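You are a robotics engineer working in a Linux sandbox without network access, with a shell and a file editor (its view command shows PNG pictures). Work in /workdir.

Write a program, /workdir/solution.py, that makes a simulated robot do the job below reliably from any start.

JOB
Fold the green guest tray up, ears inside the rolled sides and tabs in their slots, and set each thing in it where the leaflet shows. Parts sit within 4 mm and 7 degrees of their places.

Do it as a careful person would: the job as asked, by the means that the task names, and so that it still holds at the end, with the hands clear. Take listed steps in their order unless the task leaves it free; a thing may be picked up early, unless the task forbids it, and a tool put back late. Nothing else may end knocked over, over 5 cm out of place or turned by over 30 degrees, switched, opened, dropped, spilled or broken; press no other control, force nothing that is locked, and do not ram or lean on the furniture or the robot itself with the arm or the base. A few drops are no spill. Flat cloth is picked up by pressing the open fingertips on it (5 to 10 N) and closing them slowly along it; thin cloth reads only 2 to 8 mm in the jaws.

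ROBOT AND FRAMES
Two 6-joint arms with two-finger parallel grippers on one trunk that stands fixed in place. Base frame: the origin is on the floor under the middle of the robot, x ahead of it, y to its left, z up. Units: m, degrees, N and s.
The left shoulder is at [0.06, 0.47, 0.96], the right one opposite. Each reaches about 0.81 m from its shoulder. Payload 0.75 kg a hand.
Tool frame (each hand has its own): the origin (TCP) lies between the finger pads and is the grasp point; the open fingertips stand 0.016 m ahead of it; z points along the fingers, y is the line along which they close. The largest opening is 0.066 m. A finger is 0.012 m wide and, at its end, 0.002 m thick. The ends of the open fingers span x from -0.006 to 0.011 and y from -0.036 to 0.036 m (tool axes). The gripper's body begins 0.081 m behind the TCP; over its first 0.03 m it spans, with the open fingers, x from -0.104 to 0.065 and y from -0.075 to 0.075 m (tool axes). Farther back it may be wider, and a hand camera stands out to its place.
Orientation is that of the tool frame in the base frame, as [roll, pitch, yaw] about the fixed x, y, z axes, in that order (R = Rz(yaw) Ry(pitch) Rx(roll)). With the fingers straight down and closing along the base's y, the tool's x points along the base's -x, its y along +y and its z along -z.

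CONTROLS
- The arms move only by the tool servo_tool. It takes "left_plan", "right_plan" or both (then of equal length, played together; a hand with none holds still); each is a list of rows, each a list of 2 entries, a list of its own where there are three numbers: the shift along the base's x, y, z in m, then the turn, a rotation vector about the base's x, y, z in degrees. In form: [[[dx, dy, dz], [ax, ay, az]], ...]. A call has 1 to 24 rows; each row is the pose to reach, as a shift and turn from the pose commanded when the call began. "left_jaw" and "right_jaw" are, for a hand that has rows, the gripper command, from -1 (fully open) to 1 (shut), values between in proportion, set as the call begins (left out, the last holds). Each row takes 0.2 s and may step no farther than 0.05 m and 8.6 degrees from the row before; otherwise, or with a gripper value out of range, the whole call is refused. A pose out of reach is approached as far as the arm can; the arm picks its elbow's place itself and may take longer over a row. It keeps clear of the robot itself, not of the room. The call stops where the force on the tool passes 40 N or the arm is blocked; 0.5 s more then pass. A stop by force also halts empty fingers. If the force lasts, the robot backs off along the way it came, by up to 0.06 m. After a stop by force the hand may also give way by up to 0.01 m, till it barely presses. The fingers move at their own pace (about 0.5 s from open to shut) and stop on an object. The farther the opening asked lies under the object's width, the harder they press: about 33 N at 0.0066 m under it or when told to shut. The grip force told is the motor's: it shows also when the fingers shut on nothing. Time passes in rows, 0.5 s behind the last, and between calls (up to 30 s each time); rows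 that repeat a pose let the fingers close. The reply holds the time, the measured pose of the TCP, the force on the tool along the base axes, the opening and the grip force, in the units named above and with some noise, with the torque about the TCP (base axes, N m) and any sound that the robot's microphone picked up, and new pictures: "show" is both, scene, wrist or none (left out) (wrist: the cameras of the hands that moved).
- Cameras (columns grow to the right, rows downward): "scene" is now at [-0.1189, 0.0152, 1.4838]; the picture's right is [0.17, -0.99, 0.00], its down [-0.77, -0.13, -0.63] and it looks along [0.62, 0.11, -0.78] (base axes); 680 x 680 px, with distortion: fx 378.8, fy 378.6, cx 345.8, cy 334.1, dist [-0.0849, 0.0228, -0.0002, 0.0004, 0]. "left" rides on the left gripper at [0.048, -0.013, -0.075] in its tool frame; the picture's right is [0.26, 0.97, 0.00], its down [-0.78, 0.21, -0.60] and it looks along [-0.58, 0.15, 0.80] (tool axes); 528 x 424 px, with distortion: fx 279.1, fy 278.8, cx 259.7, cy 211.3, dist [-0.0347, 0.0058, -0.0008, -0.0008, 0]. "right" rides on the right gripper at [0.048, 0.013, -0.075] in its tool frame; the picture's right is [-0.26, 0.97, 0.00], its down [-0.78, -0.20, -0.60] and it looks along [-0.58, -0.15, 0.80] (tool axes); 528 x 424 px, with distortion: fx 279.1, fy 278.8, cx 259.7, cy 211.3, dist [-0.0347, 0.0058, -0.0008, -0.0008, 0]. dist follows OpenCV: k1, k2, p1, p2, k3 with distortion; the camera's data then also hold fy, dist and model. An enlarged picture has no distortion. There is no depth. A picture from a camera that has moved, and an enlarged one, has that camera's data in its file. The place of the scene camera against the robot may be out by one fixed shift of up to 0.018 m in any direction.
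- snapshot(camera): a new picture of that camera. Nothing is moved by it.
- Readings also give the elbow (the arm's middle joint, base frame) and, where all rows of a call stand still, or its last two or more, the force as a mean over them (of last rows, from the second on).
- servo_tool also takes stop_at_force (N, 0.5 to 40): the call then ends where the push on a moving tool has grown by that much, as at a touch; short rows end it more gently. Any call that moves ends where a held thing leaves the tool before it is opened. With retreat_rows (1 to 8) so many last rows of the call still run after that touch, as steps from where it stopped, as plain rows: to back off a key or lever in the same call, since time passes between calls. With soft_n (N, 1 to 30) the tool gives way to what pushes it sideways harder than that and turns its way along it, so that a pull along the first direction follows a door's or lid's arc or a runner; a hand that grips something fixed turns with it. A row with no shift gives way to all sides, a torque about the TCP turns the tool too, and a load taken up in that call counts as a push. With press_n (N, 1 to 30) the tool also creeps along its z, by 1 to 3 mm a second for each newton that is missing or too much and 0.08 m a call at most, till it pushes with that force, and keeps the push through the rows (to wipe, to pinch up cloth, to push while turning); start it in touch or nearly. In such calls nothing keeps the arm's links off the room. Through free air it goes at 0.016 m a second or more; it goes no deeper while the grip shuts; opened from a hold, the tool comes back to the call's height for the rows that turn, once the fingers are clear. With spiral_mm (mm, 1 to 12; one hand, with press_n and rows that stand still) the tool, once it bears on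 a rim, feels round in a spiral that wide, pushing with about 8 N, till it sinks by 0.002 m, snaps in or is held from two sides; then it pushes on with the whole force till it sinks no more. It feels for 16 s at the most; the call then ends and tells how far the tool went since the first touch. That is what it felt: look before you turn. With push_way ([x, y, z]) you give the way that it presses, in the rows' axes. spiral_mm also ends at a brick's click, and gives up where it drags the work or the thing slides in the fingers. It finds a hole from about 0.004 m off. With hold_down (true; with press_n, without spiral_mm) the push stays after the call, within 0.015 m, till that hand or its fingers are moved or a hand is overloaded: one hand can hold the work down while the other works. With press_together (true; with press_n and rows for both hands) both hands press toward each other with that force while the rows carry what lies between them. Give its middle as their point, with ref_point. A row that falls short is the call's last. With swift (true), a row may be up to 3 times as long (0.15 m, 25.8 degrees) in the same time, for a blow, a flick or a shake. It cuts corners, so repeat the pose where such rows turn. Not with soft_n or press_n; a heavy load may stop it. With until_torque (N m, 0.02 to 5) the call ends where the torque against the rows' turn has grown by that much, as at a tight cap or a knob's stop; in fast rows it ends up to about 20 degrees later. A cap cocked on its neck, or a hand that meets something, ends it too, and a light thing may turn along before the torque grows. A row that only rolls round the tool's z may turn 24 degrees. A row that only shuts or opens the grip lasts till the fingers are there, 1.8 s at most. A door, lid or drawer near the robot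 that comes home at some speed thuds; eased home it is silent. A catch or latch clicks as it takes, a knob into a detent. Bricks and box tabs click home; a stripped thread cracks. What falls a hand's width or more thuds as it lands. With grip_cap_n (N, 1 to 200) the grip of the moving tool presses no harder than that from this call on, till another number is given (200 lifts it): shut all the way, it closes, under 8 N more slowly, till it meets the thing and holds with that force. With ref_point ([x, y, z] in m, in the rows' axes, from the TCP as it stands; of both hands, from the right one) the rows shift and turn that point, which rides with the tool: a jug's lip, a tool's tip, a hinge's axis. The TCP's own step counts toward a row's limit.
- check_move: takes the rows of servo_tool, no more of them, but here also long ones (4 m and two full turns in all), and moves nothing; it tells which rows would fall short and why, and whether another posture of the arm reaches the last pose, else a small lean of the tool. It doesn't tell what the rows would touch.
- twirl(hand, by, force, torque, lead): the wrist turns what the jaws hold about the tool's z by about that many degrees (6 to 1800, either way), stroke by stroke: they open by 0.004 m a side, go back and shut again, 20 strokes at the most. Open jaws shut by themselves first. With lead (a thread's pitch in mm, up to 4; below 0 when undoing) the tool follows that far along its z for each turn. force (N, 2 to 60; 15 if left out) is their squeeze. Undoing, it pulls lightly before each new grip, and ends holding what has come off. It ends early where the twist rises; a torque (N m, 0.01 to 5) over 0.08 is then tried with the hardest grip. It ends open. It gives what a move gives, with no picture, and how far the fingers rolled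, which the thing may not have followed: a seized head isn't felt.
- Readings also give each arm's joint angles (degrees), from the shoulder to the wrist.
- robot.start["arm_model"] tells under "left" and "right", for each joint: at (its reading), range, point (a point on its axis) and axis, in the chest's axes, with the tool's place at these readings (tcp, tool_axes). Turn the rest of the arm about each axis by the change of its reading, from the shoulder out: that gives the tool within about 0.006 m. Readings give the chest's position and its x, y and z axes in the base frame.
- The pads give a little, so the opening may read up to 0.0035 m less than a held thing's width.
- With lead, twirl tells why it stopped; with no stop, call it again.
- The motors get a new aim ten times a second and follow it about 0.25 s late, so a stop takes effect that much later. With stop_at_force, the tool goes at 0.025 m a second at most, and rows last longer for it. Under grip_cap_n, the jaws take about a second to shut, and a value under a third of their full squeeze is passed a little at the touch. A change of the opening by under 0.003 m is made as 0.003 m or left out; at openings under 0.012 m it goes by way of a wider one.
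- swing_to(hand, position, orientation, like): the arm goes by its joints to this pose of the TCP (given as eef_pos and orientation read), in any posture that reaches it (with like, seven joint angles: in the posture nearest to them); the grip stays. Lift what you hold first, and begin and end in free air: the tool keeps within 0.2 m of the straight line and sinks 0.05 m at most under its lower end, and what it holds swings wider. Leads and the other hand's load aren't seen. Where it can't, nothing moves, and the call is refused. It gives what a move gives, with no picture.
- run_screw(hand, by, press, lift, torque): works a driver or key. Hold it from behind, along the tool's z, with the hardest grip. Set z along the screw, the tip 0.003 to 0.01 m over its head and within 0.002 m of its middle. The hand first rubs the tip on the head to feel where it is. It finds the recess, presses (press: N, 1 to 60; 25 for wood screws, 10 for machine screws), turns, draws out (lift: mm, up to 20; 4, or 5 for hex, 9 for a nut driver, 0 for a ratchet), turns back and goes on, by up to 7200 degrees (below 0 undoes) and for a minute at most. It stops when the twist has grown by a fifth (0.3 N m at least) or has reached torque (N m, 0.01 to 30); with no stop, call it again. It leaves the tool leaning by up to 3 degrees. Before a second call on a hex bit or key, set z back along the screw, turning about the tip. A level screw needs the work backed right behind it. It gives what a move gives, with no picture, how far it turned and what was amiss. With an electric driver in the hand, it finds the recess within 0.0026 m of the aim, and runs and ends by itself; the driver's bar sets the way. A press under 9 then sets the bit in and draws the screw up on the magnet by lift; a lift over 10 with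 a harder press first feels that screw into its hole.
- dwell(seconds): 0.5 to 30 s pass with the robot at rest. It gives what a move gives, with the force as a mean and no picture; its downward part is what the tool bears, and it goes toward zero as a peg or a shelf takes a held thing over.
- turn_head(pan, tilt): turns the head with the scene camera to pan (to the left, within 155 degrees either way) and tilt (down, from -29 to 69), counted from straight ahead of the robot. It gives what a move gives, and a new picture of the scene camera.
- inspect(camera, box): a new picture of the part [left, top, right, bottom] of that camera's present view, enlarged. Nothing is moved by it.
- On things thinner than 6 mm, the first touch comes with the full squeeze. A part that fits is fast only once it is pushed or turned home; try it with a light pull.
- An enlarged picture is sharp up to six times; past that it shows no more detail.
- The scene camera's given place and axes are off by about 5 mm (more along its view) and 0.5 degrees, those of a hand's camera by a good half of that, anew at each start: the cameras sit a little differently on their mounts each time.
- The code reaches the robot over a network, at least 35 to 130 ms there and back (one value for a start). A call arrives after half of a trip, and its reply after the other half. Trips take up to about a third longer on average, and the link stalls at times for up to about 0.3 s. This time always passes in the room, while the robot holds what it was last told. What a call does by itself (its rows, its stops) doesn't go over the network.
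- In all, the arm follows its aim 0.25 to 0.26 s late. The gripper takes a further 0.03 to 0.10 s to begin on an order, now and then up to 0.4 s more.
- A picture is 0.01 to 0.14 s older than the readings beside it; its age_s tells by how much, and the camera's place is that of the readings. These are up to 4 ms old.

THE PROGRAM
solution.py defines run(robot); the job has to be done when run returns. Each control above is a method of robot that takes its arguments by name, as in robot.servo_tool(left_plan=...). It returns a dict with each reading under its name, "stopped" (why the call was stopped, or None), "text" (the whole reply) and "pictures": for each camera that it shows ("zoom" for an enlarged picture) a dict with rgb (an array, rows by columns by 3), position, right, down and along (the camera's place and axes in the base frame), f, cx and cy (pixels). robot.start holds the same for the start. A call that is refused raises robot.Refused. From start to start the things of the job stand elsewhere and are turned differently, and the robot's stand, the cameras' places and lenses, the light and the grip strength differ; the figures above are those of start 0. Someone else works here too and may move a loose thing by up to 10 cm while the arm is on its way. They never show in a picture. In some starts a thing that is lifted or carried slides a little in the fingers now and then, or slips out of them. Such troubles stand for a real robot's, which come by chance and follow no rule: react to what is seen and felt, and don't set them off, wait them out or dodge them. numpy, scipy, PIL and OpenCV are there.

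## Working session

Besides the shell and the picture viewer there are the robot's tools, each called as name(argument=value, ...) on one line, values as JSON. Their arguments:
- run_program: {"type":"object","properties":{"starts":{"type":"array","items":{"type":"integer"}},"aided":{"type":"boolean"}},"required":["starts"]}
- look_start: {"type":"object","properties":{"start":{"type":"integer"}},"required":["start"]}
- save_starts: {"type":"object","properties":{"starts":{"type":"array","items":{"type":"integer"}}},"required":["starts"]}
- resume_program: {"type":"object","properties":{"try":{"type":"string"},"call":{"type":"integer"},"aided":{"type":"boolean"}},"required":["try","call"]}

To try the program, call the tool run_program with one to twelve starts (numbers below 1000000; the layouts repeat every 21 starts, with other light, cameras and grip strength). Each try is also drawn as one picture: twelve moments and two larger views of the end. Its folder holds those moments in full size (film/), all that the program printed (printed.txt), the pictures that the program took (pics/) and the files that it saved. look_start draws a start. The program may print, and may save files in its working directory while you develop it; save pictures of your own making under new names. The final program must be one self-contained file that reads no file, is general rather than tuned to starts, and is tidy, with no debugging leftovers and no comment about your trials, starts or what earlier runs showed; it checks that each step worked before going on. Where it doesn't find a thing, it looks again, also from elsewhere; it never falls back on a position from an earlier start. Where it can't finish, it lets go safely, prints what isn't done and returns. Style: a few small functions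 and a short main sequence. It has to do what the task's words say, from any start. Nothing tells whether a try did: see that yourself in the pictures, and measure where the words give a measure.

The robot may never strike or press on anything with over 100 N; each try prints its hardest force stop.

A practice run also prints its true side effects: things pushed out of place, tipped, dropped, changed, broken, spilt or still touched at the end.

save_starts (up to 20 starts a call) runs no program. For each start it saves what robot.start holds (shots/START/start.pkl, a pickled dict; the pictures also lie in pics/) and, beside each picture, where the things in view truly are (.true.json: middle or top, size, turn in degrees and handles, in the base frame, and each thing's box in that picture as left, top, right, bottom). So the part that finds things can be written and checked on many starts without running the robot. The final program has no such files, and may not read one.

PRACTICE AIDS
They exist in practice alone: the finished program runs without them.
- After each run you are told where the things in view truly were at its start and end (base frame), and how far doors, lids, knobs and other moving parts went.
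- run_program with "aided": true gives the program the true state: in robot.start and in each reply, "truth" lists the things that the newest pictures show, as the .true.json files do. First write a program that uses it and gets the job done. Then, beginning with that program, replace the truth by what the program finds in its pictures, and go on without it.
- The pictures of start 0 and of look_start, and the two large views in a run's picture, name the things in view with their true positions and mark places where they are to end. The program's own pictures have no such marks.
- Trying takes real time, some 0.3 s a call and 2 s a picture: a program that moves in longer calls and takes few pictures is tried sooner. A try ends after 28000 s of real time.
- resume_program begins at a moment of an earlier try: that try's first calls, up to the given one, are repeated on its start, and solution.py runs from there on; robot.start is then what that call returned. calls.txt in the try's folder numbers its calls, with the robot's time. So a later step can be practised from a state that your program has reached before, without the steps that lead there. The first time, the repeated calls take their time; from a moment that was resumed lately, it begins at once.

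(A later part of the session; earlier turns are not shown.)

View /workdir/pics/m.png

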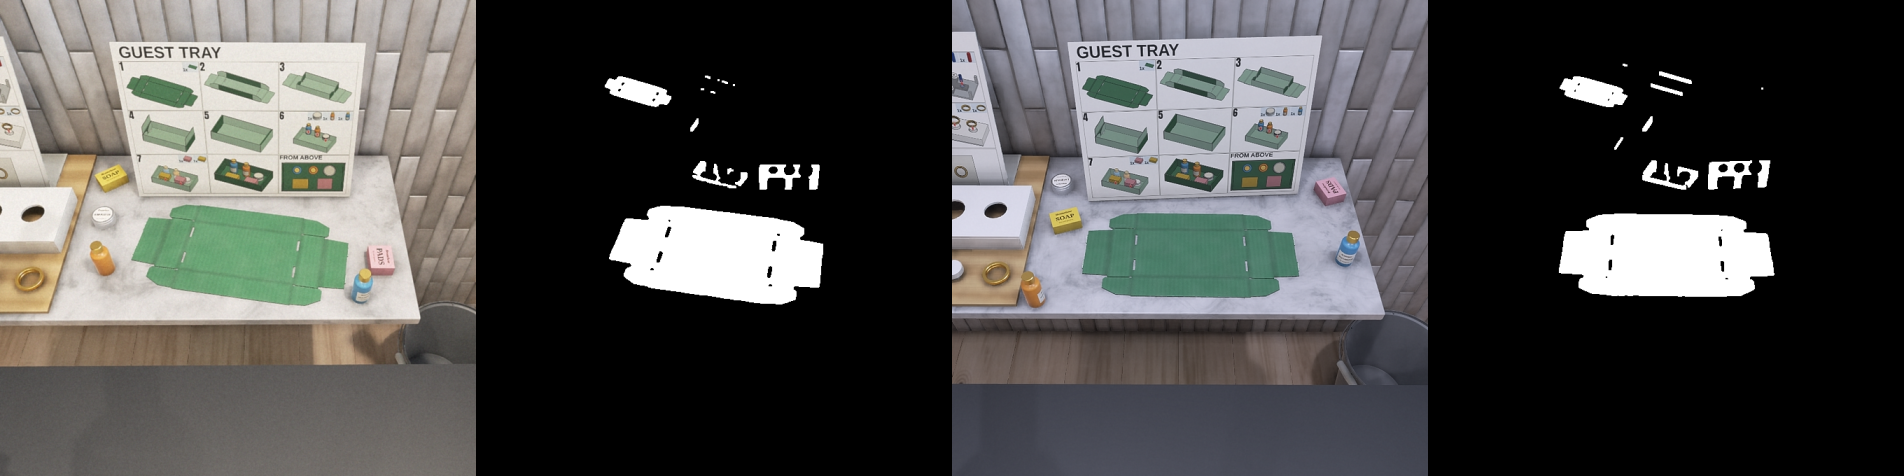

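```bash
cd /workdir && wc -l src/*.py && cat src/00_head.py src/10_arm.py
```

```text
  117 src/00_head.py
  277 src/10_arm.py
  139 src/20_view.py
  190 src/30_tray.py
   56 src/35_state.py
   66 src/40_calib.py
  140 src/50_things.py
   38 src/55_room.py
   75 src/60_plan.py
  102 src/65_bench.py
  102 src/66_look.py
  133 src/70_fold.py
  100 src/75_steps.py
   89 src/80_carry.py
  180 src/85_order.py
 1804 total
"""Fold the green guest tray and set the five things in it.

Lengths are in mm, angles in degrees, forces in N. The axes are those of the base frame,
with z counted from the table top. Poses are 4 x 4 matrices. A hand's pose is that of the
point between its fingertips.
"""
from copy import copy
from dataclasses import dataclass, field, replace
from itertools import islice, product

import cv2
import numpy as np
from scipy import ndimage
from scipy.optimize import least_squares
from scipy.spatial import cKDTree

TABLE_HEIGHT = 740.0
X, Y, Z = np.eye(3)
ZERO = np.zeros(3)


class Setback(Exception):
    """A step did not go as planned; look again and retry."""


class GiveUp(Exception):
    """The job cannot be finished."""


# ---------------------------------------------------------------- geometry

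def cos(angle):
    return np.cos(np.radians(angle))


def sin(angle):
    return np.sin(np.radians(angle))


def wrap(angle, period=360):
    return (angle + period / 2) % period - period / 2


def unit(vectors):
    return vectors / (np.linalg.norm(vectors, axis=-1, keepdims=True) + 1e-12)


def turn(axis, angle=1.0):
    """Rotation matrix for the rotation vector axis * angle."""
    return cv2.Rodrigues(np.radians(np.asarray(axis, float) * angle))[0]


def rotation_vector(rotation):
    return np.degrees(cv2.Rodrigues(np.ascontiguousarray(rotation))[0].ravel())


def frame(origin=ZERO, axes=np.eye(3)):
    pose = np.eye(4)
    pose[:3, :3], pose[:3, 3] = axes, origin
    return pose


def flat_pose(x, y, yaw, z=0.0):
    return frame([x, y, z], turn(Z, yaw))


def mirror(face, side):
    return np.diag([face, side, 1.0, 1.0])


def pointing(lean, toward, azimuth):
    """Axes of a hand that points down, its body leaning to one azimuth and its camera on another."""
    return turn(turn(Z, toward) @ Y, lean) @ turn(Z, azimuth + 180) @ turn(Y, 180)


def yaw_of(pose):
    return np.degrees(np.arctan2(pose[1, 0], pose[0, 0]))


def nudge(change):
    """Pose for a shift and a rotation vector, given as six numbers."""
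    return frame(change[:3], turn(change[3:]))


def swing(point, axis, angle):
    """Pose that turns space about a line."""
    rotation = turn(axis, angle)
    return frame(point - rotation @ point, rotation)


def inverse(pose):
    return frame(-pose[:3, :3].T @ pose[:3, 3], pose[:3, :3].T)


def apply(pose, points):
    return np.asarray(points) @ pose[:3, :3].T + pose[:3, 3]


def difference(start, end):
    """Shift and rotation vector that lead from one pose to another."""
    return end[:3, 3] - start[:3, 3], rotation_vector(end[:3, :3] @ start[:3, :3].T)


def apart(start, end):
    """Distance and angle between two poses."""
    return np.linalg.norm(difference(start, end), axis=1)


def in_place(pose, place, distance, angle):
    return (apart(pose, place) < [distance, angle]).all()


def blend(start, end, part):
    shift, rotation = difference(start, end)
    return frame(start[:3, 3] + part * shift, turn(rotation, part) @ start[:3, :3])


# ---------------------------------------------------------------- the arms

SHOULDER = np.array([60.0, 470.0, 960.0 - TABLE_HEIGHT])
UPPER_ARM, FOREARM, WRIST_TO_TIP, TCP_TO_TIP = 305.9, 300.0, 215.7, 16.0
TOOL_IN_WRIST = np.array([[0.0, 0, 1], [0, 1, 0], [-1, 0, 0]])
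WIDEST, CLEAR_HEIGHT, LEAFLET_SLOPE = 66.0, 125.0, 0.38
STIFFNESS = np.array([43, 265, 227, 10, 37, 10.4]) * np.pi / 180   # N m per degree
FRICTION = np.array([0.14, 0.107, 0.40, 0.18, 0.18, 0.12])         # degrees that a joint lags
LINK_MOMENTS = np.array([3.95, 2.6, 0.07])                         # N m, with the link level


def chain(side, joints):
    """Joint axes, a point on each, link directions and the hand's pose."""
    upper = turn(Z, joints[0]) @ turn(Y, joints[1])
    fore = upper @ turn(Y, joints[2] - 90)
    rolled = fore @ turn(X, joints[3])
    hand = rolled @ turn(Y, joints[4])
    shoulder = SHOULDER * [1, side, 1]
    elbow = shoulder + UPPER_ARM * upper[:, 2]
    wrist = elbow + FOREARM * fore[:, 0]
    axes = np.array([Z, upper[:, 1], upper[:, 1], fore[:, 0], rolled[:, 1], hand[:, 0]])
    points = np.array([shoulder, shoulder, elbow, wrist, wrist, wrist])
    links = np.array([upper[:, 2], fore[:, 0], hand[:, 0]])
    pose = frame(wrist + WRIST_TO_TIP * hand[:, 0], hand @ turn(X, joints[5]) @ TOOL_IN_WRIST)
    return axes, points, links, pose


def forward(side, joints):
    return chain(side, joints)[3]


def shoulder_to_wrist(side, pose):
    return pose[:3, 3] - WRIST_TO_TIP * pose[:3, 2] - SHOULDER * [1, side, 1]


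def within_reach(side, pose):
    """A hand's pose, drawn toward the shoulder if the arm would be stretched."""
    while np.linalg.norm(shoulder_to_wrist(side, pose)) > 585:
        pose = frame(-10 * unit(shoulder_to_wrist(side, pose) * [1, 1, 0])) @ pose
    return pose


def solve(side, pose):
    """Joint angles for a pose, with the elbow up and the wrist bent forward."""
    way = shoulder_to_wrist(side, pose)
    span = min(np.linalg.norm(way), UPPER_ARM + FOREARM - 0.1)
    pan = np.degrees(np.arctan2(way[1], way[0]))
    rise = np.arctan2(way[2], np.hypot(way[0], way[1]))
    rise += np.arccos((UPPER_ARM**2 + span**2 - FOREARM**2) / (2 * UPPER_ARM * span))
    lean = 90 - np.degrees(rise)
    elbow = np.degrees(np.arccos((span**2 - UPPER_ARM**2 - FOREARM**2) / (2 * UPPER_ARM * FOREARM)))
    m = (turn(Z, pan) @ turn(Y, lean + elbow - 90)).T @ pose[:3, :3] @ TOOL_IN_WRIST.T
    wrist = np.arctan2([m[1, 0], np.hypot(m[0, 1], m[0, 2]), m[0, 1]], [-m[2, 0], m[0, 0], m[0, 2]])
    return np.r_[pan, lean, elbow, np.degrees(wrist)]


def sag(side, joints):
    """How far the arm's weight bends each joint."""
    axes, _, links, _ = chain(side, joints)
    carried = np.array([[1, 1, 1], [1, 1, 1], [0, 1, 1], [0, 0, 1], [0, 0, 1], [0, 0, 1]])
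    return (axes @ np.cross(links, -Z).T * carried) @ LINK_MOMENTS / STIFFNESS


def wind_up(side, joints, force):
    """How far past its place each joint has to be aimed for the fingertips to exert a force."""
    axes, points, _, pose = chain(side, joints)
    return (axes * np.cross(pose[:3, 3] - points, force)).sum(1) / 1000 / STIFFNESS


@dataclass
class Step:
    """A pose to move to, the opening to have on the way and the force to exert there."""
    pose: np.ndarray
    jaws: float
    force: np.ndarray = field(default_factory=ZERO.copy)
    pace: float = 20.0          # mm for each row
    exact: bool = False         # work off the hand's error there
    holding: bool = False       # something is carried and must not leave the fingers
    squeeze: float = 200.0      # the most that the fingers may press
    wait: float = 0.0           # seconds to stay there

    def moved(self, pose):
        """The step as seen from a frame in which its own has this pose, mirrored or not."""
        mirror = np.diag([1, np.sign(np.linalg.det(pose)), 1, 1])
        return replace(self, pose=pose @ self.pose @ mirror, force=pose[:3, :3] @ self.force)


class Hand:
    """One arm, with a model of its soft joints and of the errors of its readings."""

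    def __init__(self, name, side, reply):
        self.name, self.side = name, side
        self.offsets, self.foot_error, self.mount_error = np.zeros(6), np.eye(4), np.eye(4)
        self.extra_lag, self.drive = np.zeros(6), np.zeros(6)
        self.read(reply)
        self.resync()
        self.aim, self.force = self.joints, ZERO

    def read(self, reply):
        roll, pitch, yaw = reply[self.name + "_orientation"]
        tcp = frame(np.array(reply[self.name + "_eef_pos"]) * 1000 - TABLE_HEIGHT * Z,
                    turn(Z, yaw) @ turn(Y, pitch) @ turn(X, roll))
        self.reading = solve(self.side, tcp @ frame(TCP_TO_TIP * Z))
        self.opening = reply[self.name + "_opening"] * 1000

    @property
    def joints(self):
        return self.reading + self.offsets

    @property
    def pose(self):
        return self.pose_at(self.joints)

    def pose_at(self, joints):
        return self.foot_error @ forward(self.side, joints)

    def joints_for(self, pose):
        return solve(self.side, inverse(self.foot_error) @ pose)

    def camera(self, reading, stated):
        """True pose of the hand's camera, from the pose that the robot states for it."""
        mount = inverse(forward(self.side, reading)) @ stated
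        return self.pose_at(reading + self.offsets) @ mount @ self.mount_error

    def resync(self):
        """Take over the robot's command after it has reset it to the measured pose."""
        self.command = self.tcp(self.reading - sag(self.side, self.joints))

    def learn(self):
        """Put half of an error down to friction and half to the command not being where it was thought."""
        extra = self.extra_lag + self.drive * (self.aim - self.joints) / 2
        self.extra_lag = np.clip(extra, -0.12, 0.12)
        shift, rotation = difference(self.tcp(self.aim - self.offsets), self.tcp(self.reading))
        self.command = frame(self.command[:3, 3] + shift / 2, turn(rotation, 0.5) @ self.command[:3, :3])

    def tcp(self, reading):
        return forward(self.side, reading) @ frame(-TCP_TO_TIP * Z)

    def targets(self, steps):
        """One pair of joint angles and force for each row on the way through the steps."""
        pose, force, targets = self.pose_at(self.aim), self.force, []
        for step in steps:
            distance, angle = apart(pose, step.pose)
            count = int(np.ceil(max(distance / step.pace, angle / 5,
                                    np.linalg.norm(step.force - force) / 4, 1)))
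            parts = np.arange(1, count + 1) / count
            for part in np.r_[parts[:-1], 1 - np.array([0.45, 0.18, 0.06, 0]) / count] if step.exact else parts:
                targets.append((self.joints_for(blend(pose, step.pose, part)),
                                force + part * (step.force - force)))
            pose, force = step.pose, step.force
        return targets

    def rows(self, targets, moving):
        """Rows for servo_tool, with sag, friction and the wanted force allowed for."""
        start, rows, self.drive = self.command, [], np.zeros(6)
        before = self.joints + wind_up(self.side, self.joints, self.force)
        for self.aim, self.force in targets:
            wanted = self.aim + wind_up(self.side, self.aim, self.force)
            self.drive, before = np.clip(self.drive + (wanted - before) / 0.06, -1, 1) * moving, wanted
            bend = sag(self.side, self.aim)
            lag = FRICTION + self.extra_lag + [0, 0.66 * abs(bend[1]), 0, 0, 0, 0]
            tcp = self.tcp(wanted - self.offsets - bend + self.drive * lag)
            excess = max(apart(self.command, tcp) / [48, 8.3])
            self.command = tcp if excess < 1 else blend(self.command, tcp, 1 / excess)
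            shift, rotation = difference(start, self.command)
            rows.append([list(shift / 1000), list(rotation)])
        return rows


class Rig:
    """The robot: two hands, of which one moves at a time, and the cameras."""

    def __init__(self, robot):
        self.robot = robot
        self.hands = [Hand("left", 1, robot.start), Hand("right", -1, robot.start)]
        self.scene_error, self.clicks = np.eye(4), 0
        self.back = np.inf      # x that the hands keep in front of when they travel
        self.scene_picture = robot.start["pictures"]["scene"]

    def other(self, hand):
        return self.hands[hand is self.hands[0]]

    def call(self, control, **arguments):
        reply = getattr(self.robot, control)(**arguments)
        self.clicks += str(reply.get("heard")).count("click")
        for hand in self.hands:
            if hand.name + "_eef_pos" in reply:
                hand.read(reply)
        return reply

    def play(self, hand, targets, step):
        """Move a hand through the targets while the other one keeps its pose and its push."""
        idle = self.other(hand)
        while targets:
            batch, targets = targets[:24], targets[24:]
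            plans = {hand.name + "_plan": hand.rows(batch, True),
                     idle.name + "_plan": idle.rows([(idle.aim, idle.force)] * len(batch), False),
                     hand.name + "_jaw": float(np.clip(1 - 2 * step.jaws / WIDEST, -1, 1))}
            stopped = self.call("servo_tool", grip_cap_n=step.squeeze, **plans)["stopped"]
            if not stopped:
                continue
            hand.resync()
            idle.resync()
            if step.holding or "held thing" not in stopped:
                hand.aim, hand.force = hand.joints, ZERO
                raise Setback(stopped)
            done = np.argmin([apart(hand.pose, hand.pose_at(aim))[0] for aim, _ in batch])
            targets = batch[min(done + 1, len(batch) - 1):] + targets

    def settle(self, hand, step):
        """Work off what is left of a hand's error in free air."""
        for _ in range(3):
            if (apart(hand.pose, step.pose) < [1, 0.6]).all():
                return
            hand.learn()
            self.play(hand, [(hand.aim, hand.force)] * 2, step)

    def follow(self, hand, steps):
        """Move a hand through steps, in as few calls as they allow."""
        pending = []
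        for step, following in zip(steps, steps[1:] + [None]):
            pending.append(step)
            if step.exact or step.wait or not following or (following.jaws, following.squeeze) != (step.jaws, step.squeeze):
                self.play(hand, hand.targets(pending + [step]), step)
                pending = []
            if step.exact:
                self.settle(hand, step)
            if step.wait:
                self.call("dwell", seconds=step.wait)

    def travel(self, hand, step):
        """Swing a hand by its joints to a step, high over the table and clear of the leaflets on the way."""
        def clear(pose, height):
            pose = frame(max(height - pose[2, 3], 0) * Z) @ pose
            x, _, z = hand_points(replace(step, pose=pose)).T
            return frame(min(self.back + (z * LEAFLET_SLOPE - x).min(), 0) * X) @ pose

        start, goal = (clear(pose, CLEAR_HEIGHT) for pose in (hand.pose_at(hand.aim), step.pose))
        first, last = hand.joints_for(start), hand.joints_for(goal)
        parts = np.linspace(0, 1, int(np.abs(last - first).max() // 10) + 2)
        route = [clear(hand.pose_at(first + part * (last - first)), blend(start, goal, part)[2, 3]) for part in parts]
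        self.follow(hand, [replace(step, pose=pose, pace=30, exact=False) for pose in route] + [step])

    def park(self, hand):
        pose = frame([330, 450 * hand.side, 190], pointing(0, 0, 180 - 30 * hand.side))
        if apart(hand.pose, pose)[0] > 20:
            self.travel(hand, Step(pose, WIDEST))

    def park_both(self):
        for hand in self.hands:
            self.park(hand)

    def release(self):
        """Ease off, open and lift the hands that are low."""
        for hand in self.hands:
            if hand.pose[2, 3] < 100:
                step = Step(hand.pose, min(hand.opening + 16, WIDEST))
                self.follow(hand, [step, step, raised(step, 90)])

    def hand_view(self, hand):
        view = View(self.robot.snapshot(camera=hand.name)["pictures"][hand.name])
        view.pose = hand.camera(hand.reading, view.stated)
        return view

    def turn_head(self, pan, tilt):
        self.scene_picture = self.call("turn_head", pan=pan, tilt=tilt)["pictures"]["scene"]
        return View(self.scene_picture, self.scene_error)

    def zoom(self, point, size):
        """Enlarged view of the scene camera, so many mm across at a point."""
        whole = View(self.scene_picture, self.scene_error)
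        half = whole.scale(point) * size / 2
        middle = np.clip(whole.project(point), half, np.array(whole.rgb.shape[1::-1]) - 1 - half)
        reply = self.robot.inspect(camera="scene", box=[int(edge) for edge in np.r_[middle - half, middle + half]])
        return View(reply["pictures"]["zoom"], self.scene_error)
```

```bash
cd /workdir && cat src/20_view.py src/30_tray.py src/35_state.py src/40_calib.py
```

```text
# ---------------------------------------------------------------- pictures

class View:
    """A picture without distortion, and the pose of the camera that took it."""

    def __init__(self, picture, error=np.eye(4)):
        self.focal = np.array([picture["f"], picture.get("fy") or picture["f"]])
        self.centre = np.array([picture["cx"], picture["cy"]])
        self.rgb = np.asarray(picture["rgb"])
        if picture.get("dist") is not None:
            lens = np.vstack([np.column_stack([np.diag(self.focal), self.centre]), Z])
            self.rgb = cv2.undistort(self.rgb, lens, np.array(picture["dist"], float))
        self.rgb = self.rgb.astype(np.float32)
        axes = np.column_stack([picture[name] for name in ("right", "down", "along")])
        self.stated = frame(np.array(picture["position"]) * 1000 - TABLE_HEIGHT * Z, axes)
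        self.pose = error @ self.stated

    @property
    def eye(self):
        return self.pose[:3, 3]

    @property
    def middle(self):
        return np.array(self.rgb.shape[1::-1]) / 2

    def project(self, points):
        local = (points - self.eye) @ self.pose[:3, :3]
        return self.centre + self.focal * local[..., :2] / np.maximum(local[..., 2:], 5)

    def scale(self, point):
        """Pixels for each mm at a point."""
        return self.focal[0] / max((point - self.eye) @ self.pose[:3, 2], 50)

    def rays(self, pixels):
        slopes = (pixels - self.centre) / self.focal
        return slopes @ self.pose[:3, :2].T + self.pose[:3, 2]

    def on_level(self, pixels, height=0.0):
        """Where the rays through these pixels meet a level plane."""
        rays = self.rays(pixels)
        return self.eye + rays * (height - self.eye[2]) / np.minimum(rays[..., 2:], -1e-3)

    def sample(self, image, pixels):
        return ndimage.map_coordinates(image, [pixels[..., 1], pixels[..., 0]], order=1, mode="nearest")

    def contains(self, pixels, border=4):
        return ((pixels > border) & (pixels < np.array(self.rgb.shape[1::-1]) - 1 - border)).all(-1)

    def paint(self, polygons):
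        """Mask of the pixels covered by polygons in space."""
        mask = np.zeros(self.rgb.shape[:2], np.uint8)
        for polygon in polygons:
            corners = np.clip(self.project(polygon), -3e4, 3e4)
            cv2.fillPoly(mask, [np.round(corners * 16).astype(np.int32)], 1, shift=4)
        return mask > 0


def opened(mask, width):
    return cv2.morphologyEx(mask.astype(np.uint8), cv2.MORPH_OPEN, np.ones((width, width), np.uint8)) > 0


def grown(mask, width):
    return cv2.dilate(mask.astype(np.uint8), np.ones((2 * width + 1,) * 2, np.uint8)) > 0


def blobs(mask, smallest):
    """Masks of the connected parts of a mask, the largest first."""
    _, labels, stats, _ = cv2.connectedComponentsWithStats(mask.astype(np.uint8), connectivity=4)
    areas = stats[1:, cv2.CC_STAT_AREA]
    return [labels == index + 1 for index in np.argsort(-areas) if areas[index] >= smallest]


def pixels_of(mask):
    return np.argwhere(mask)[:, ::-1].astype(float)


def borders(view, strength, inside):
    """Points where an image falls off steeply beside a mask, with the outward normals there."""
    smooth = cv2.GaussianBlur(strength, (0, 0), 0.9)
    fall = -np.dstack(np.gradient(smooth)[::-1])
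    steep = np.linalg.norm(fall, axis=2)
    candidates = grown(inside, 3) & (steep > 2) & (steep > 0.12 * smooth)
    points, normals = pixels_of(candidates), unit(fall[candidates])
    before, here, after = (view.sample(steep, points + k * normals) for k in (-1, 0, 1))
    points += normals * (0.5 * (before - after) / np.minimum(before - 2 * here + after, -1e-6))[:, None]
    within = view.sample(smooth, points - 2.5 * normals)
    beyond = np.minimum(*(view.sample(smooth, points + k * normals) for k in (1.5, 3)))
    good = (here >= before) & (here > after) & (beyond < 0.5 * within) & view.contains(points)
    good &= view.sample(inside.astype(np.float32), points - 2.5 * normals) > 0.5
    return points[good], normals[good]


def draw(view, outline):
    """Pixels and outward normals of an outline in space."""
    points, tangents, outwards = outline
    pixels = view.project(points)
    across = unit(view.project(points + tangents) - pixels)[:, ::-1] * [1, -1]
    return pixels, across * np.sign(((view.project(points + outwards) - pixels) * across).sum(1))[:, None]


def match(view, seen, outline, gate):
    """Pair border points with the nearest like-facing points of an outline in space."""
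    (pixels, normals), (drawn, across) = seen, draw(view, outline)
    spacing = 2 * view.focal[0] / np.linalg.norm(outline[0] - view.eye, axis=1).min()
    weight = 2 * gate + 2 * spacing
    distance, nearest = cKDTree(np.c_[drawn, weight * across]).query(np.c_[pixels, weight * normals])
    miss = ((drawn[nearest] - pixels) * across[nearest]).sum(1)
    good = (distance < 1.3 * gate + spacing) & (np.abs(miss) < gate)
    return good, nearest, across[nearest]


def fit(model, sights, prior, spread, gates, start=None):
    """Adjust numbers so that outlines meet the borders seen.

    model(numbers) gives a pair of camera pose and thing's pose for each sight, which is a view,
    its border points and the thing's outline. Returns the numbers and each sight's share of
    border points that were met.
    """
    def misses(numbers, pairs, gate):
        errors = [(numbers - prior) / spread]
        for (view, _, _), (camera, thing), (points, pixels, across) in zip(sights, model(numbers), pairs):
            view.pose = camera
            miss = ((view.project(apply(thing, points)) - pixels) * across).sum(1) / (0.3 * gate)
            errors.append(np.sign(miss) * np.sqrt(np.log1p(miss**2) * 40 / (len(miss) + 100)))
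        return np.concatenate(errors)

    numbers, shares = np.array(prior if start is None else start, float), []
    for gate in gates:
        pairs, shares = [], []
        for (view, seen, outline), (camera, thing) in zip(sights, model(numbers)):
            view.pose = inverse(thing) @ camera
            good, nearest, across = match(view, seen, outline, gate)
            pairs.append((outline[0][nearest[good]], seen[0][good], across[good]))
            shares.append(good.sum() / max(len(good), 1))
        numbers = least_squares(misses, numbers, x_scale=spread, max_nfev=6, args=(pairs, gate)).x
    misses(numbers, pairs, gates[-1])
    return numbers, np.array(shares)


# ---------------------------------------------------------------- the tray

CARD = 1.6
HALF_WIDTH, HALF_LENGTH, WALL = 56.0, 105.9, 42.1
EAR_CREASE, END_FLAP = 103.5, 87.1
FRONT, BACK, LEFT, RIGHT = -1, 1, 1, -1
STANDING = 58.0             # from this angle on a long wall can be gripped
UPRIGHT = 83.0              # from this angle on its ears lie low enough for an end to roll over them


@dataclass
class Panel:
    """A panel as it lies in the flat blank, and the crease that joins it to its parent."""
    parent: object
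    pivot: tuple
    axis: np.ndarray
    corners: np.ndarray


def blank_panels():
    def flat(corners, face=1, side=1):
        return np.array([[x * face, y * side, CARD / 2] for x, y in corners])

    def strip(near, far, near_half, far_half, side):
        return flat([(-near_half, near), (near_half, near), (far_half, far), (-far_half, far)], side=side)

    panels = {"base": Panel(None, (0, 0), Z, strip(-105.9, 105.9, 56, 56, 1))}
    for face in (FRONT, BACK):
        corners = flat([(56, -103.5), (98.2, -103.5), (98.2, 103.5), (56, 103.5)], face)
        panels["wall", face] = Panel("base", (56 * face, 0), -face * Y, corners)
    for face, side in product((FRONT, BACK), (LEFT, RIGHT)):
        corners = flat([(58, 103.5), (96.5, 103.5), (94.4, 130), (81.1, 155.2), (62, 155.2)], face, side)
        panels["ear", face, side] = Panel(("wall", face), (0, EAR_CREASE * side), side * X, corners)
    for side in (LEFT, RIGHT):
        panels["outer", side] = Panel("base", (0, 105.9 * side), side * X, strip(105.9, 147.9, 56.4, 56.4, side))
        panels["top", side] = Panel(("outer", side), (0, 147.9 * side), side * X, strip(147.9, 152.6, 55.4, 55.4, side))
        panels["inner", side] = Panel(("top", side), (0, 152.6 * side), side * X,
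                                      strip(152.6, 193, 53.4, 50.7, side))
    return panels


PANELS = blank_panels()
SLOTS = [np.array([[x * face, y * side, CARD] for x, y in ((17.6, 99.3), (41.3, 99.3), (41.3, 102.8), (17.6, 102.8))])
         for face, side in product((FRONT, BACK), (LEFT, RIGHT))]


def rim(corners, spacing=3.0):
    """Points along a polygon's edges, with the edges' directions and the way out of the polygon."""
    points, tangents, outwards = [], [], []
    for start, end in zip(corners, np.roll(corners, -1, 0)):
        count = int(np.linalg.norm(end - start) / spacing) + 1
        tangent, away = unit(end - start), start - corners.mean(0)
        points.append(start + np.outer((np.arange(count) + 0.5) / count, end - start))
        tangents.append([tangent] * count)
        outwards.append([unit(away - tangent * (away @ tangent))] * count)
    return np.vstack(points), np.vstack(tangents), np.vstack(outwards)


def joined(outlines):
    return tuple(np.vstack(part) for part in zip(*outlines))


def chosen(outline, which):
    return tuple(part[which] for part in outline)


RIMS = {name: rim(panel.corners) for name, panel in PANELS.items()}
SLOT_RIMS = joined((points, tangents, -outwards) for points, tangents, outwards in map(rim, SLOTS))


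@dataclass
class Tray:
    """The tray's pose (x to the back, y to the left) and the angle of each crease."""
    pose: np.ndarray
    angles: dict = field(default_factory=lambda: dict.fromkeys(PANELS, 0.0))
    clicked: frozenset = frozenset()        # the sides whose tabs were heard going home
    printed: int = FRONT                    # the long wall that bears the name

    def placed(self, name):
        """Pose that takes a panel from the flat blank to its place in the tray's frame."""
        panel = PANELS[name]
        if panel.parent is None:
            return np.eye(4)
        return self.placed(panel.parent) @ swing(np.r_[panel.pivot, CARD / 2], panel.axis, self.angles[name])

    def rolled(self, side):
        """The slope of an end's inner panel: 0 in the flat blank, 270 with its tabs in their slots."""
        return sum(self.angles[name, side] for name in ("outer", "top", "inner"))

    def locked(self, side):
        return side in self.clicked and self.rolled(side) > 240

    @property
    def finished(self):
        return self.locked(LEFT) and self.locked(RIGHT)

    def polygons(self):
        return [apply(self.pose @ self.placed(name), panel.corners) for name, panel in PANELS.items()]

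    def holds(self, point):
        return (np.abs(apply(inverse(self.pose), point))[:2] < [HALF_WIDTH, HALF_LENGTH]).all()

    def between(self, eye, point):
        """The panels whose planes part a point from the eye."""
        return [polygon for polygon in self.polygons()
                if np.prod(([eye, point] - polygon[0]) @ np.cross(*(polygon[1:3] - polygon[0]))) < 0]

    def outline(self, view):
        """The edges at which the green ends in a view, in the tray's frame: the silhouette, slots and cut edges."""
        eye, polygons, rims, cuts = apply(inverse(self.pose), view.eye), [], [], []
        for name, (points, tangents, outwards) in RIMS.items():
            pose = self.placed(name)
            points, tangents, outwards = apply(pose, points), tangents @ pose[:3, :3].T, outwards @ pose[:3, :3].T
            normal = pose[:3, 2] * np.sign(pose[:3, 2] @ (eye - points[0]))
            edge_on = (unit(eye - points) * outwards).sum(1)
            polygons.append(apply(pose, PANELS[name].corners))
            crease = (edge_on > 0) & (np.abs(tangents[:, 0]) > 0.999) & (name[0] in ("outer", "top", "inner"))
            top = (edge_on > 0.4) & (outwards[:, 2] > 0.5) & (name[0] in ("wall", "ear"))
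            rims.append(chosen((points + np.where(crease, -1, 1)[:, None] * normal * CARD / 2, tangents, outwards), ~top))
            cuts += [(points[top] + way * CARD / 2, tangents[top], np.tile(-way, (top.sum(), 1))) for way in (normal, -normal)]
        rims, cuts = joined(rims), joined(cuts)
        cuts = joined([SLOT_RIMS, chosen(cuts, covered(eye, polygons, cuts[0] - 2.5 * cuts[2], -np.inf))])
        return joined([chosen(rims, ~covered(eye, polygons, rims[0] + 3 * rims[2], -np.inf)),
                       chosen(cuts, ~covered(eye, polygons, cuts[0], 1.2))])


def covered(eye, polygons, points, depth):
    """Which points are in line with one of some convex polygons, as seen from the eye, and so far behind it."""
    result = np.zeros(len(points), bool)
    for corners in np.array([polygon[[0, 1, 2, 3, -1]] for polygon in polygons]) - eye:
        sides = np.cross(corners, np.roll(corners, -1, 0))
        turning = np.sign(sides[0] @ corners[2])
        away = unit(sides.sum(0)) * turning
        result |= ((points - eye) @ sides.T * turning >= 0).all(1) & ((points - eye - corners[0]) @ away > depth)
    return result


def green(view):
    red, grn, blue = cv2.split(cv2.GaussianBlur(view.rgb, (0, 0), 0.8))
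    return (grn - red > 0.16 * grn + 3) & (grn > 1.05 * blue)


def gripper(view):
    """Mask of the dark parts of the robot."""
    smooth = cv2.GaussianBlur(view.rgb, (0, 0), 0.8)
    return opened((smooth.max(2) < 105) & (np.ptp(smooth, axis=2) < 0.3 * smooth.max(2) + 4) & ~green(view), 5)


def card_mask(view, tray, slack):
    """The green in a view that belongs to the tray and not to the leaflet."""
    expected = grown(view.paint(tray.polygons()), slack)
    mask = np.zeros_like(expected)
    for blob in blobs(green(view), 60):
        if expected[blob].mean() > 0.5:
            mask |= blob
    return mask


def card_sight(view, tray, slack, things=()):
    """A view, the borders of the card in it apart from those along hands and things, and the tray's outline."""
    points, normals = borders(view, view.rgb[..., 1] - view.rgb[..., 0], card_mask(view, tray, slack))
    hiding = gripper(view) | silhouettes(view, things)
    clear = view.sample(grown(hiding, 3).astype(np.float32), points) < 0.5
    return view, (points[clear], normals[clear]), tray.outline(view)


def spread_on_table(view, mask):
    """Middle, direction of the short axis and area of a mask that is laid on the table."""
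    points = view.on_level(pixels_of(mask))
    weights = ((points - view.eye) @ view.pose[:3, 2])**3 / (view.eye[2] * view.focal.prod())
    middle = np.average(points, 0, weights)
    short = np.linalg.eigh(np.cov(points[:, :2].T, aweights=weights))[1][:, 0]
    return middle, wrap(np.degrees(np.arctan2(short[1], short[0])), 180), weights.sum()


def roughly_place(view, tray):
    """Shift and turn the tray onto the largest green patch that lies on the table, if there is one."""
    patches = [spread_on_table(view, blob) for blob in blobs(grown(opened(green(view), 3), 3), 800)[:12]]
    patches = [patch for patch in patches if patch[0][0] < 620 and patch[2] > 15000]
    if not patches:
        return False
    middle, direction, _ = max(patches, key=lambda patch: patch[2])
    tray.pose = flat_pose(*middle[:2], direction)
    for _ in range(2):
        drawn, drawn_direction, _ = spread_on_table(view, view.paint(tray.polygons()))
        x, y, _ = tray.pose[:3, 3] + middle - drawn
        tray.pose = flat_pose(x, y, yaw_of(tray.pose) + wrap(direction - drawn_direction, 180))
    return True


# ---------------------------------------------------------------- how the tray lies and how far it is folded

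ROLL = np.array([[0, 0, 0], [36, 1, 1], [45, 15, 10], [51, 59, 33], [89.5, 89, 91.5]])


def fit_pose(tray, sight, gates):
    """Shift and turn the tray onto the borders seen; returns the share of them that it meets."""
    camera, start, spread = sight[0].pose, tray.pose, gates[0] / np.array([3, 3, 8])
    numbers, shares = fit(lambda numbers: [(camera, start @ flat_pose(*numbers))], [sight], ZERO, spread, gates)
    tray.pose = start @ flat_pose(*numbers)
    return shares[0]


def fit_angles(tray, view, seen, coarse):
    """Set each crease to the angle at which the most of the tray's outline is borne out by the borders seen."""
    def likeness(change):
        points, tangents, outwards = replace(tray, angles=tray.angles | change).outline(view)
        pixels, across = draw(view, (apply(tray.pose, points), tangents @ tray.pose[:3, :3].T, outwards @ tray.pose[:3, :3].T))
        misses = tree.query(np.c_[pixels, 3 * across], distance_upper_bound=9)[0]
        return (np.exp(-(misses / (3.5 if coarse else 2))**2) - 0.3)[view.contains(pixels)].sum()

    tree = cKDTree(np.c_[seen[0], 3 * seen[1]])
    for name in reversed(PANELS):
        if name[0] == "ear" and tray.rolled(name[2]) > 100 or name[0] == "wall" and tray.finished:
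            tray.angles = tray.angles | {name: 89.5}
            continue
        if name[0] not in ("wall", "ear", "outer"):
            continue
        angles = range(-36 * (name[0] == "ear"), 101, 4) if coarse else tray.angles[name] + np.arange(-3, 4)
        changes = [{}] + [{name: angle} for angle in angles]
        if coarse and name[0] == "outer":
            states = np.vstack([np.linspace(start, end, 7)[1:] for start, end in zip(ROLL, ROLL[1:])])
            changes += [dict(zip(product(("outer", "top", "inner"), name[1:]), state)) for state in states]
        tray.angles = tray.angles | max(changes, key=lambda change: likeness(change) - 2 * bool(change))


def printed_wall(view, tray):
    """Which long wall of the standing tray bears the name in light letters."""
    face = np.array(list(product([-HALF_WIDTH], range(-40, 41), range(12, 31))))
    red = view.sample(view.rgb[..., 0], view.project(apply(tray.pose, face)))
    return FRONT if (red > np.median(red) + 35).mean() > 0.03 else BACK


def measure_tray(view, tray, things):
    """Find the tray's pose and angles anew; returns the share of the green borders that they explain."""
    def sight():
        return card_sight(view, tray, 40, things)

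    fit_pose(tray, sight(), (40, 25, 15, 9, 5, 3))
    for coarse in (True, True, False):
        fit_angles(tray, view, sight()[1], coarse)
        share = fit_pose(tray, sight(), (6, 3, 2))
    tray.printed = printed_wall(view, tray)
    return share


# ---------------------------------------------------------------- calibration

SCENE_SPREAD = [10, 10, 10, 0.6, 0.6, 0.6]
HAND_SPREAD = [2, 1, 1, 4, 2.5, 2.5,        # joints
               5, 3, 2, 0.4, 0.4, 0.1,      # foot of the arm
               3, 3, 3, 0.4, 0.4, 0.4]      # mount of the camera
VIEWPOINTS = [(-90, 120, 120, 5, 90, 180), (-130, 40, 120, 20, 90, 170), (-110, 60, 120, 35, 110, 150),
              (-120, 150, 110, 15, 20, 200), (-40, 190, 150, 10, 180, 135), (-60, 170, 110, 20, 90, 90),
              (30, 260, 130, 0, 90, 90), (-20, 130, 120, 30, 130, 45)]


def finger_outline():
    """The edges of the open fingertips that the hand's camera sees."""
    near, far = np.array([7.8, 33.75, 0.7]), np.array([-2.3, 33.2, 0.7])
    edges = ((near - 0.5 * Y, far, Z - Y), (near, near + [3.9, 9.6, -20], X + Z / 2), (far, far + [-7, 1.9, -20], -Y))
    parts = np.linspace(0.1, 0.9, 8)[:, None]
    outline = joined((start + parts * (end - start), [unit(end - start)] * 8, [unit(outward)] * 8)
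                     for start, end, outward in edges)
    return joined([outline, [part * [1, -1, 1] for part in outline]])


def finger_sight(views):
    """What stays dark in all views of a hand is its fingers."""
    darkness = np.clip(150 - np.percentile([view.rgb.max(2) for view in views], 85, axis=0), 0, 100)
    view = copy(views[0])
    return view, borders(view, darkness.astype(np.float32), darkness > 60), finger_outline()


def photograph_blank(rig, tray, hand):
    """Readings and views of one hand from several places over the blank."""
    shots = []
    for x, y, z, lean, toward, azimuth in VIEWPOINTS:
        step = Step(frame([x, y, z], pointing(lean, toward, azimuth)), WIDEST)
        pose = within_reach(hand.side, step.moved(tray.pose @ mirror(1, hand.side)).pose)
        rig.travel(hand, Step(pose, WIDEST, exact=len(shots) % 3 == 0))
        shots.append((rig.hand_view(hand), hand.reading))
    rig.park(hand)
    return shots


def calibrate(rig, tray, scene, shots):
    """Find the errors of the joints and cameras from pictures of the flat blank."""
    def model(numbers):
        cameras, fingers = [scene.stated @ nudge(numbers[3:9])], []
        for hand, (offsets, foot, mount) in zip(rig.hands, numbers[9:].reshape(2, 3, 6)):
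            shoulder = frame(SHOULDER * [1, hand.side, 1])
            hand.offsets, hand.mount_error = offsets, nudge(mount)
            hand.foot_error = shoulder @ nudge(foot) @ inverse(shoulder)
            cameras += [hand.camera(reading, view.stated) for view, reading in shots[hand]]
            fingers.append((cameras[-1], hand.pose_at(shots[hand][-1][1] + offsets)))
        return [(camera, flat_pose(*numbers[:3])) for camera in cameras] + fingers

    views = [scene] + [view for hand in rig.hands for view, _ in shots[hand]]
    fingers = [finger_sight([view for view, _ in shots[hand]]) for hand in rig.hands]
    prior, spread = np.r_[tray.pose[:2, 3], yaw_of(tray.pose), np.zeros(42)], np.r_[30, 30, 5, SCENE_SPREAD, HAND_SPREAD * 2]
    numbers = prior
    for slack, extra, gates in ((25, [], (60, 40, 28, 18, 12)), (6, fingers, (12, 12, 7, 4, 2.5, 2, 2))):
        sights = [card_sight(view, tray, slack) for view in views] + extra
        numbers, shares = fit(model, sights, prior, spread, gates, numbers)
        tray.pose = flat_pose(*numbers[:3])
    rig.scene_error = scene.pose @ inverse(scene.stated)
    for hand in rig.hands:
        hand.aim = hand.joints
    return np.median(shares) > 0.7 and shares[0] > 0.7
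```

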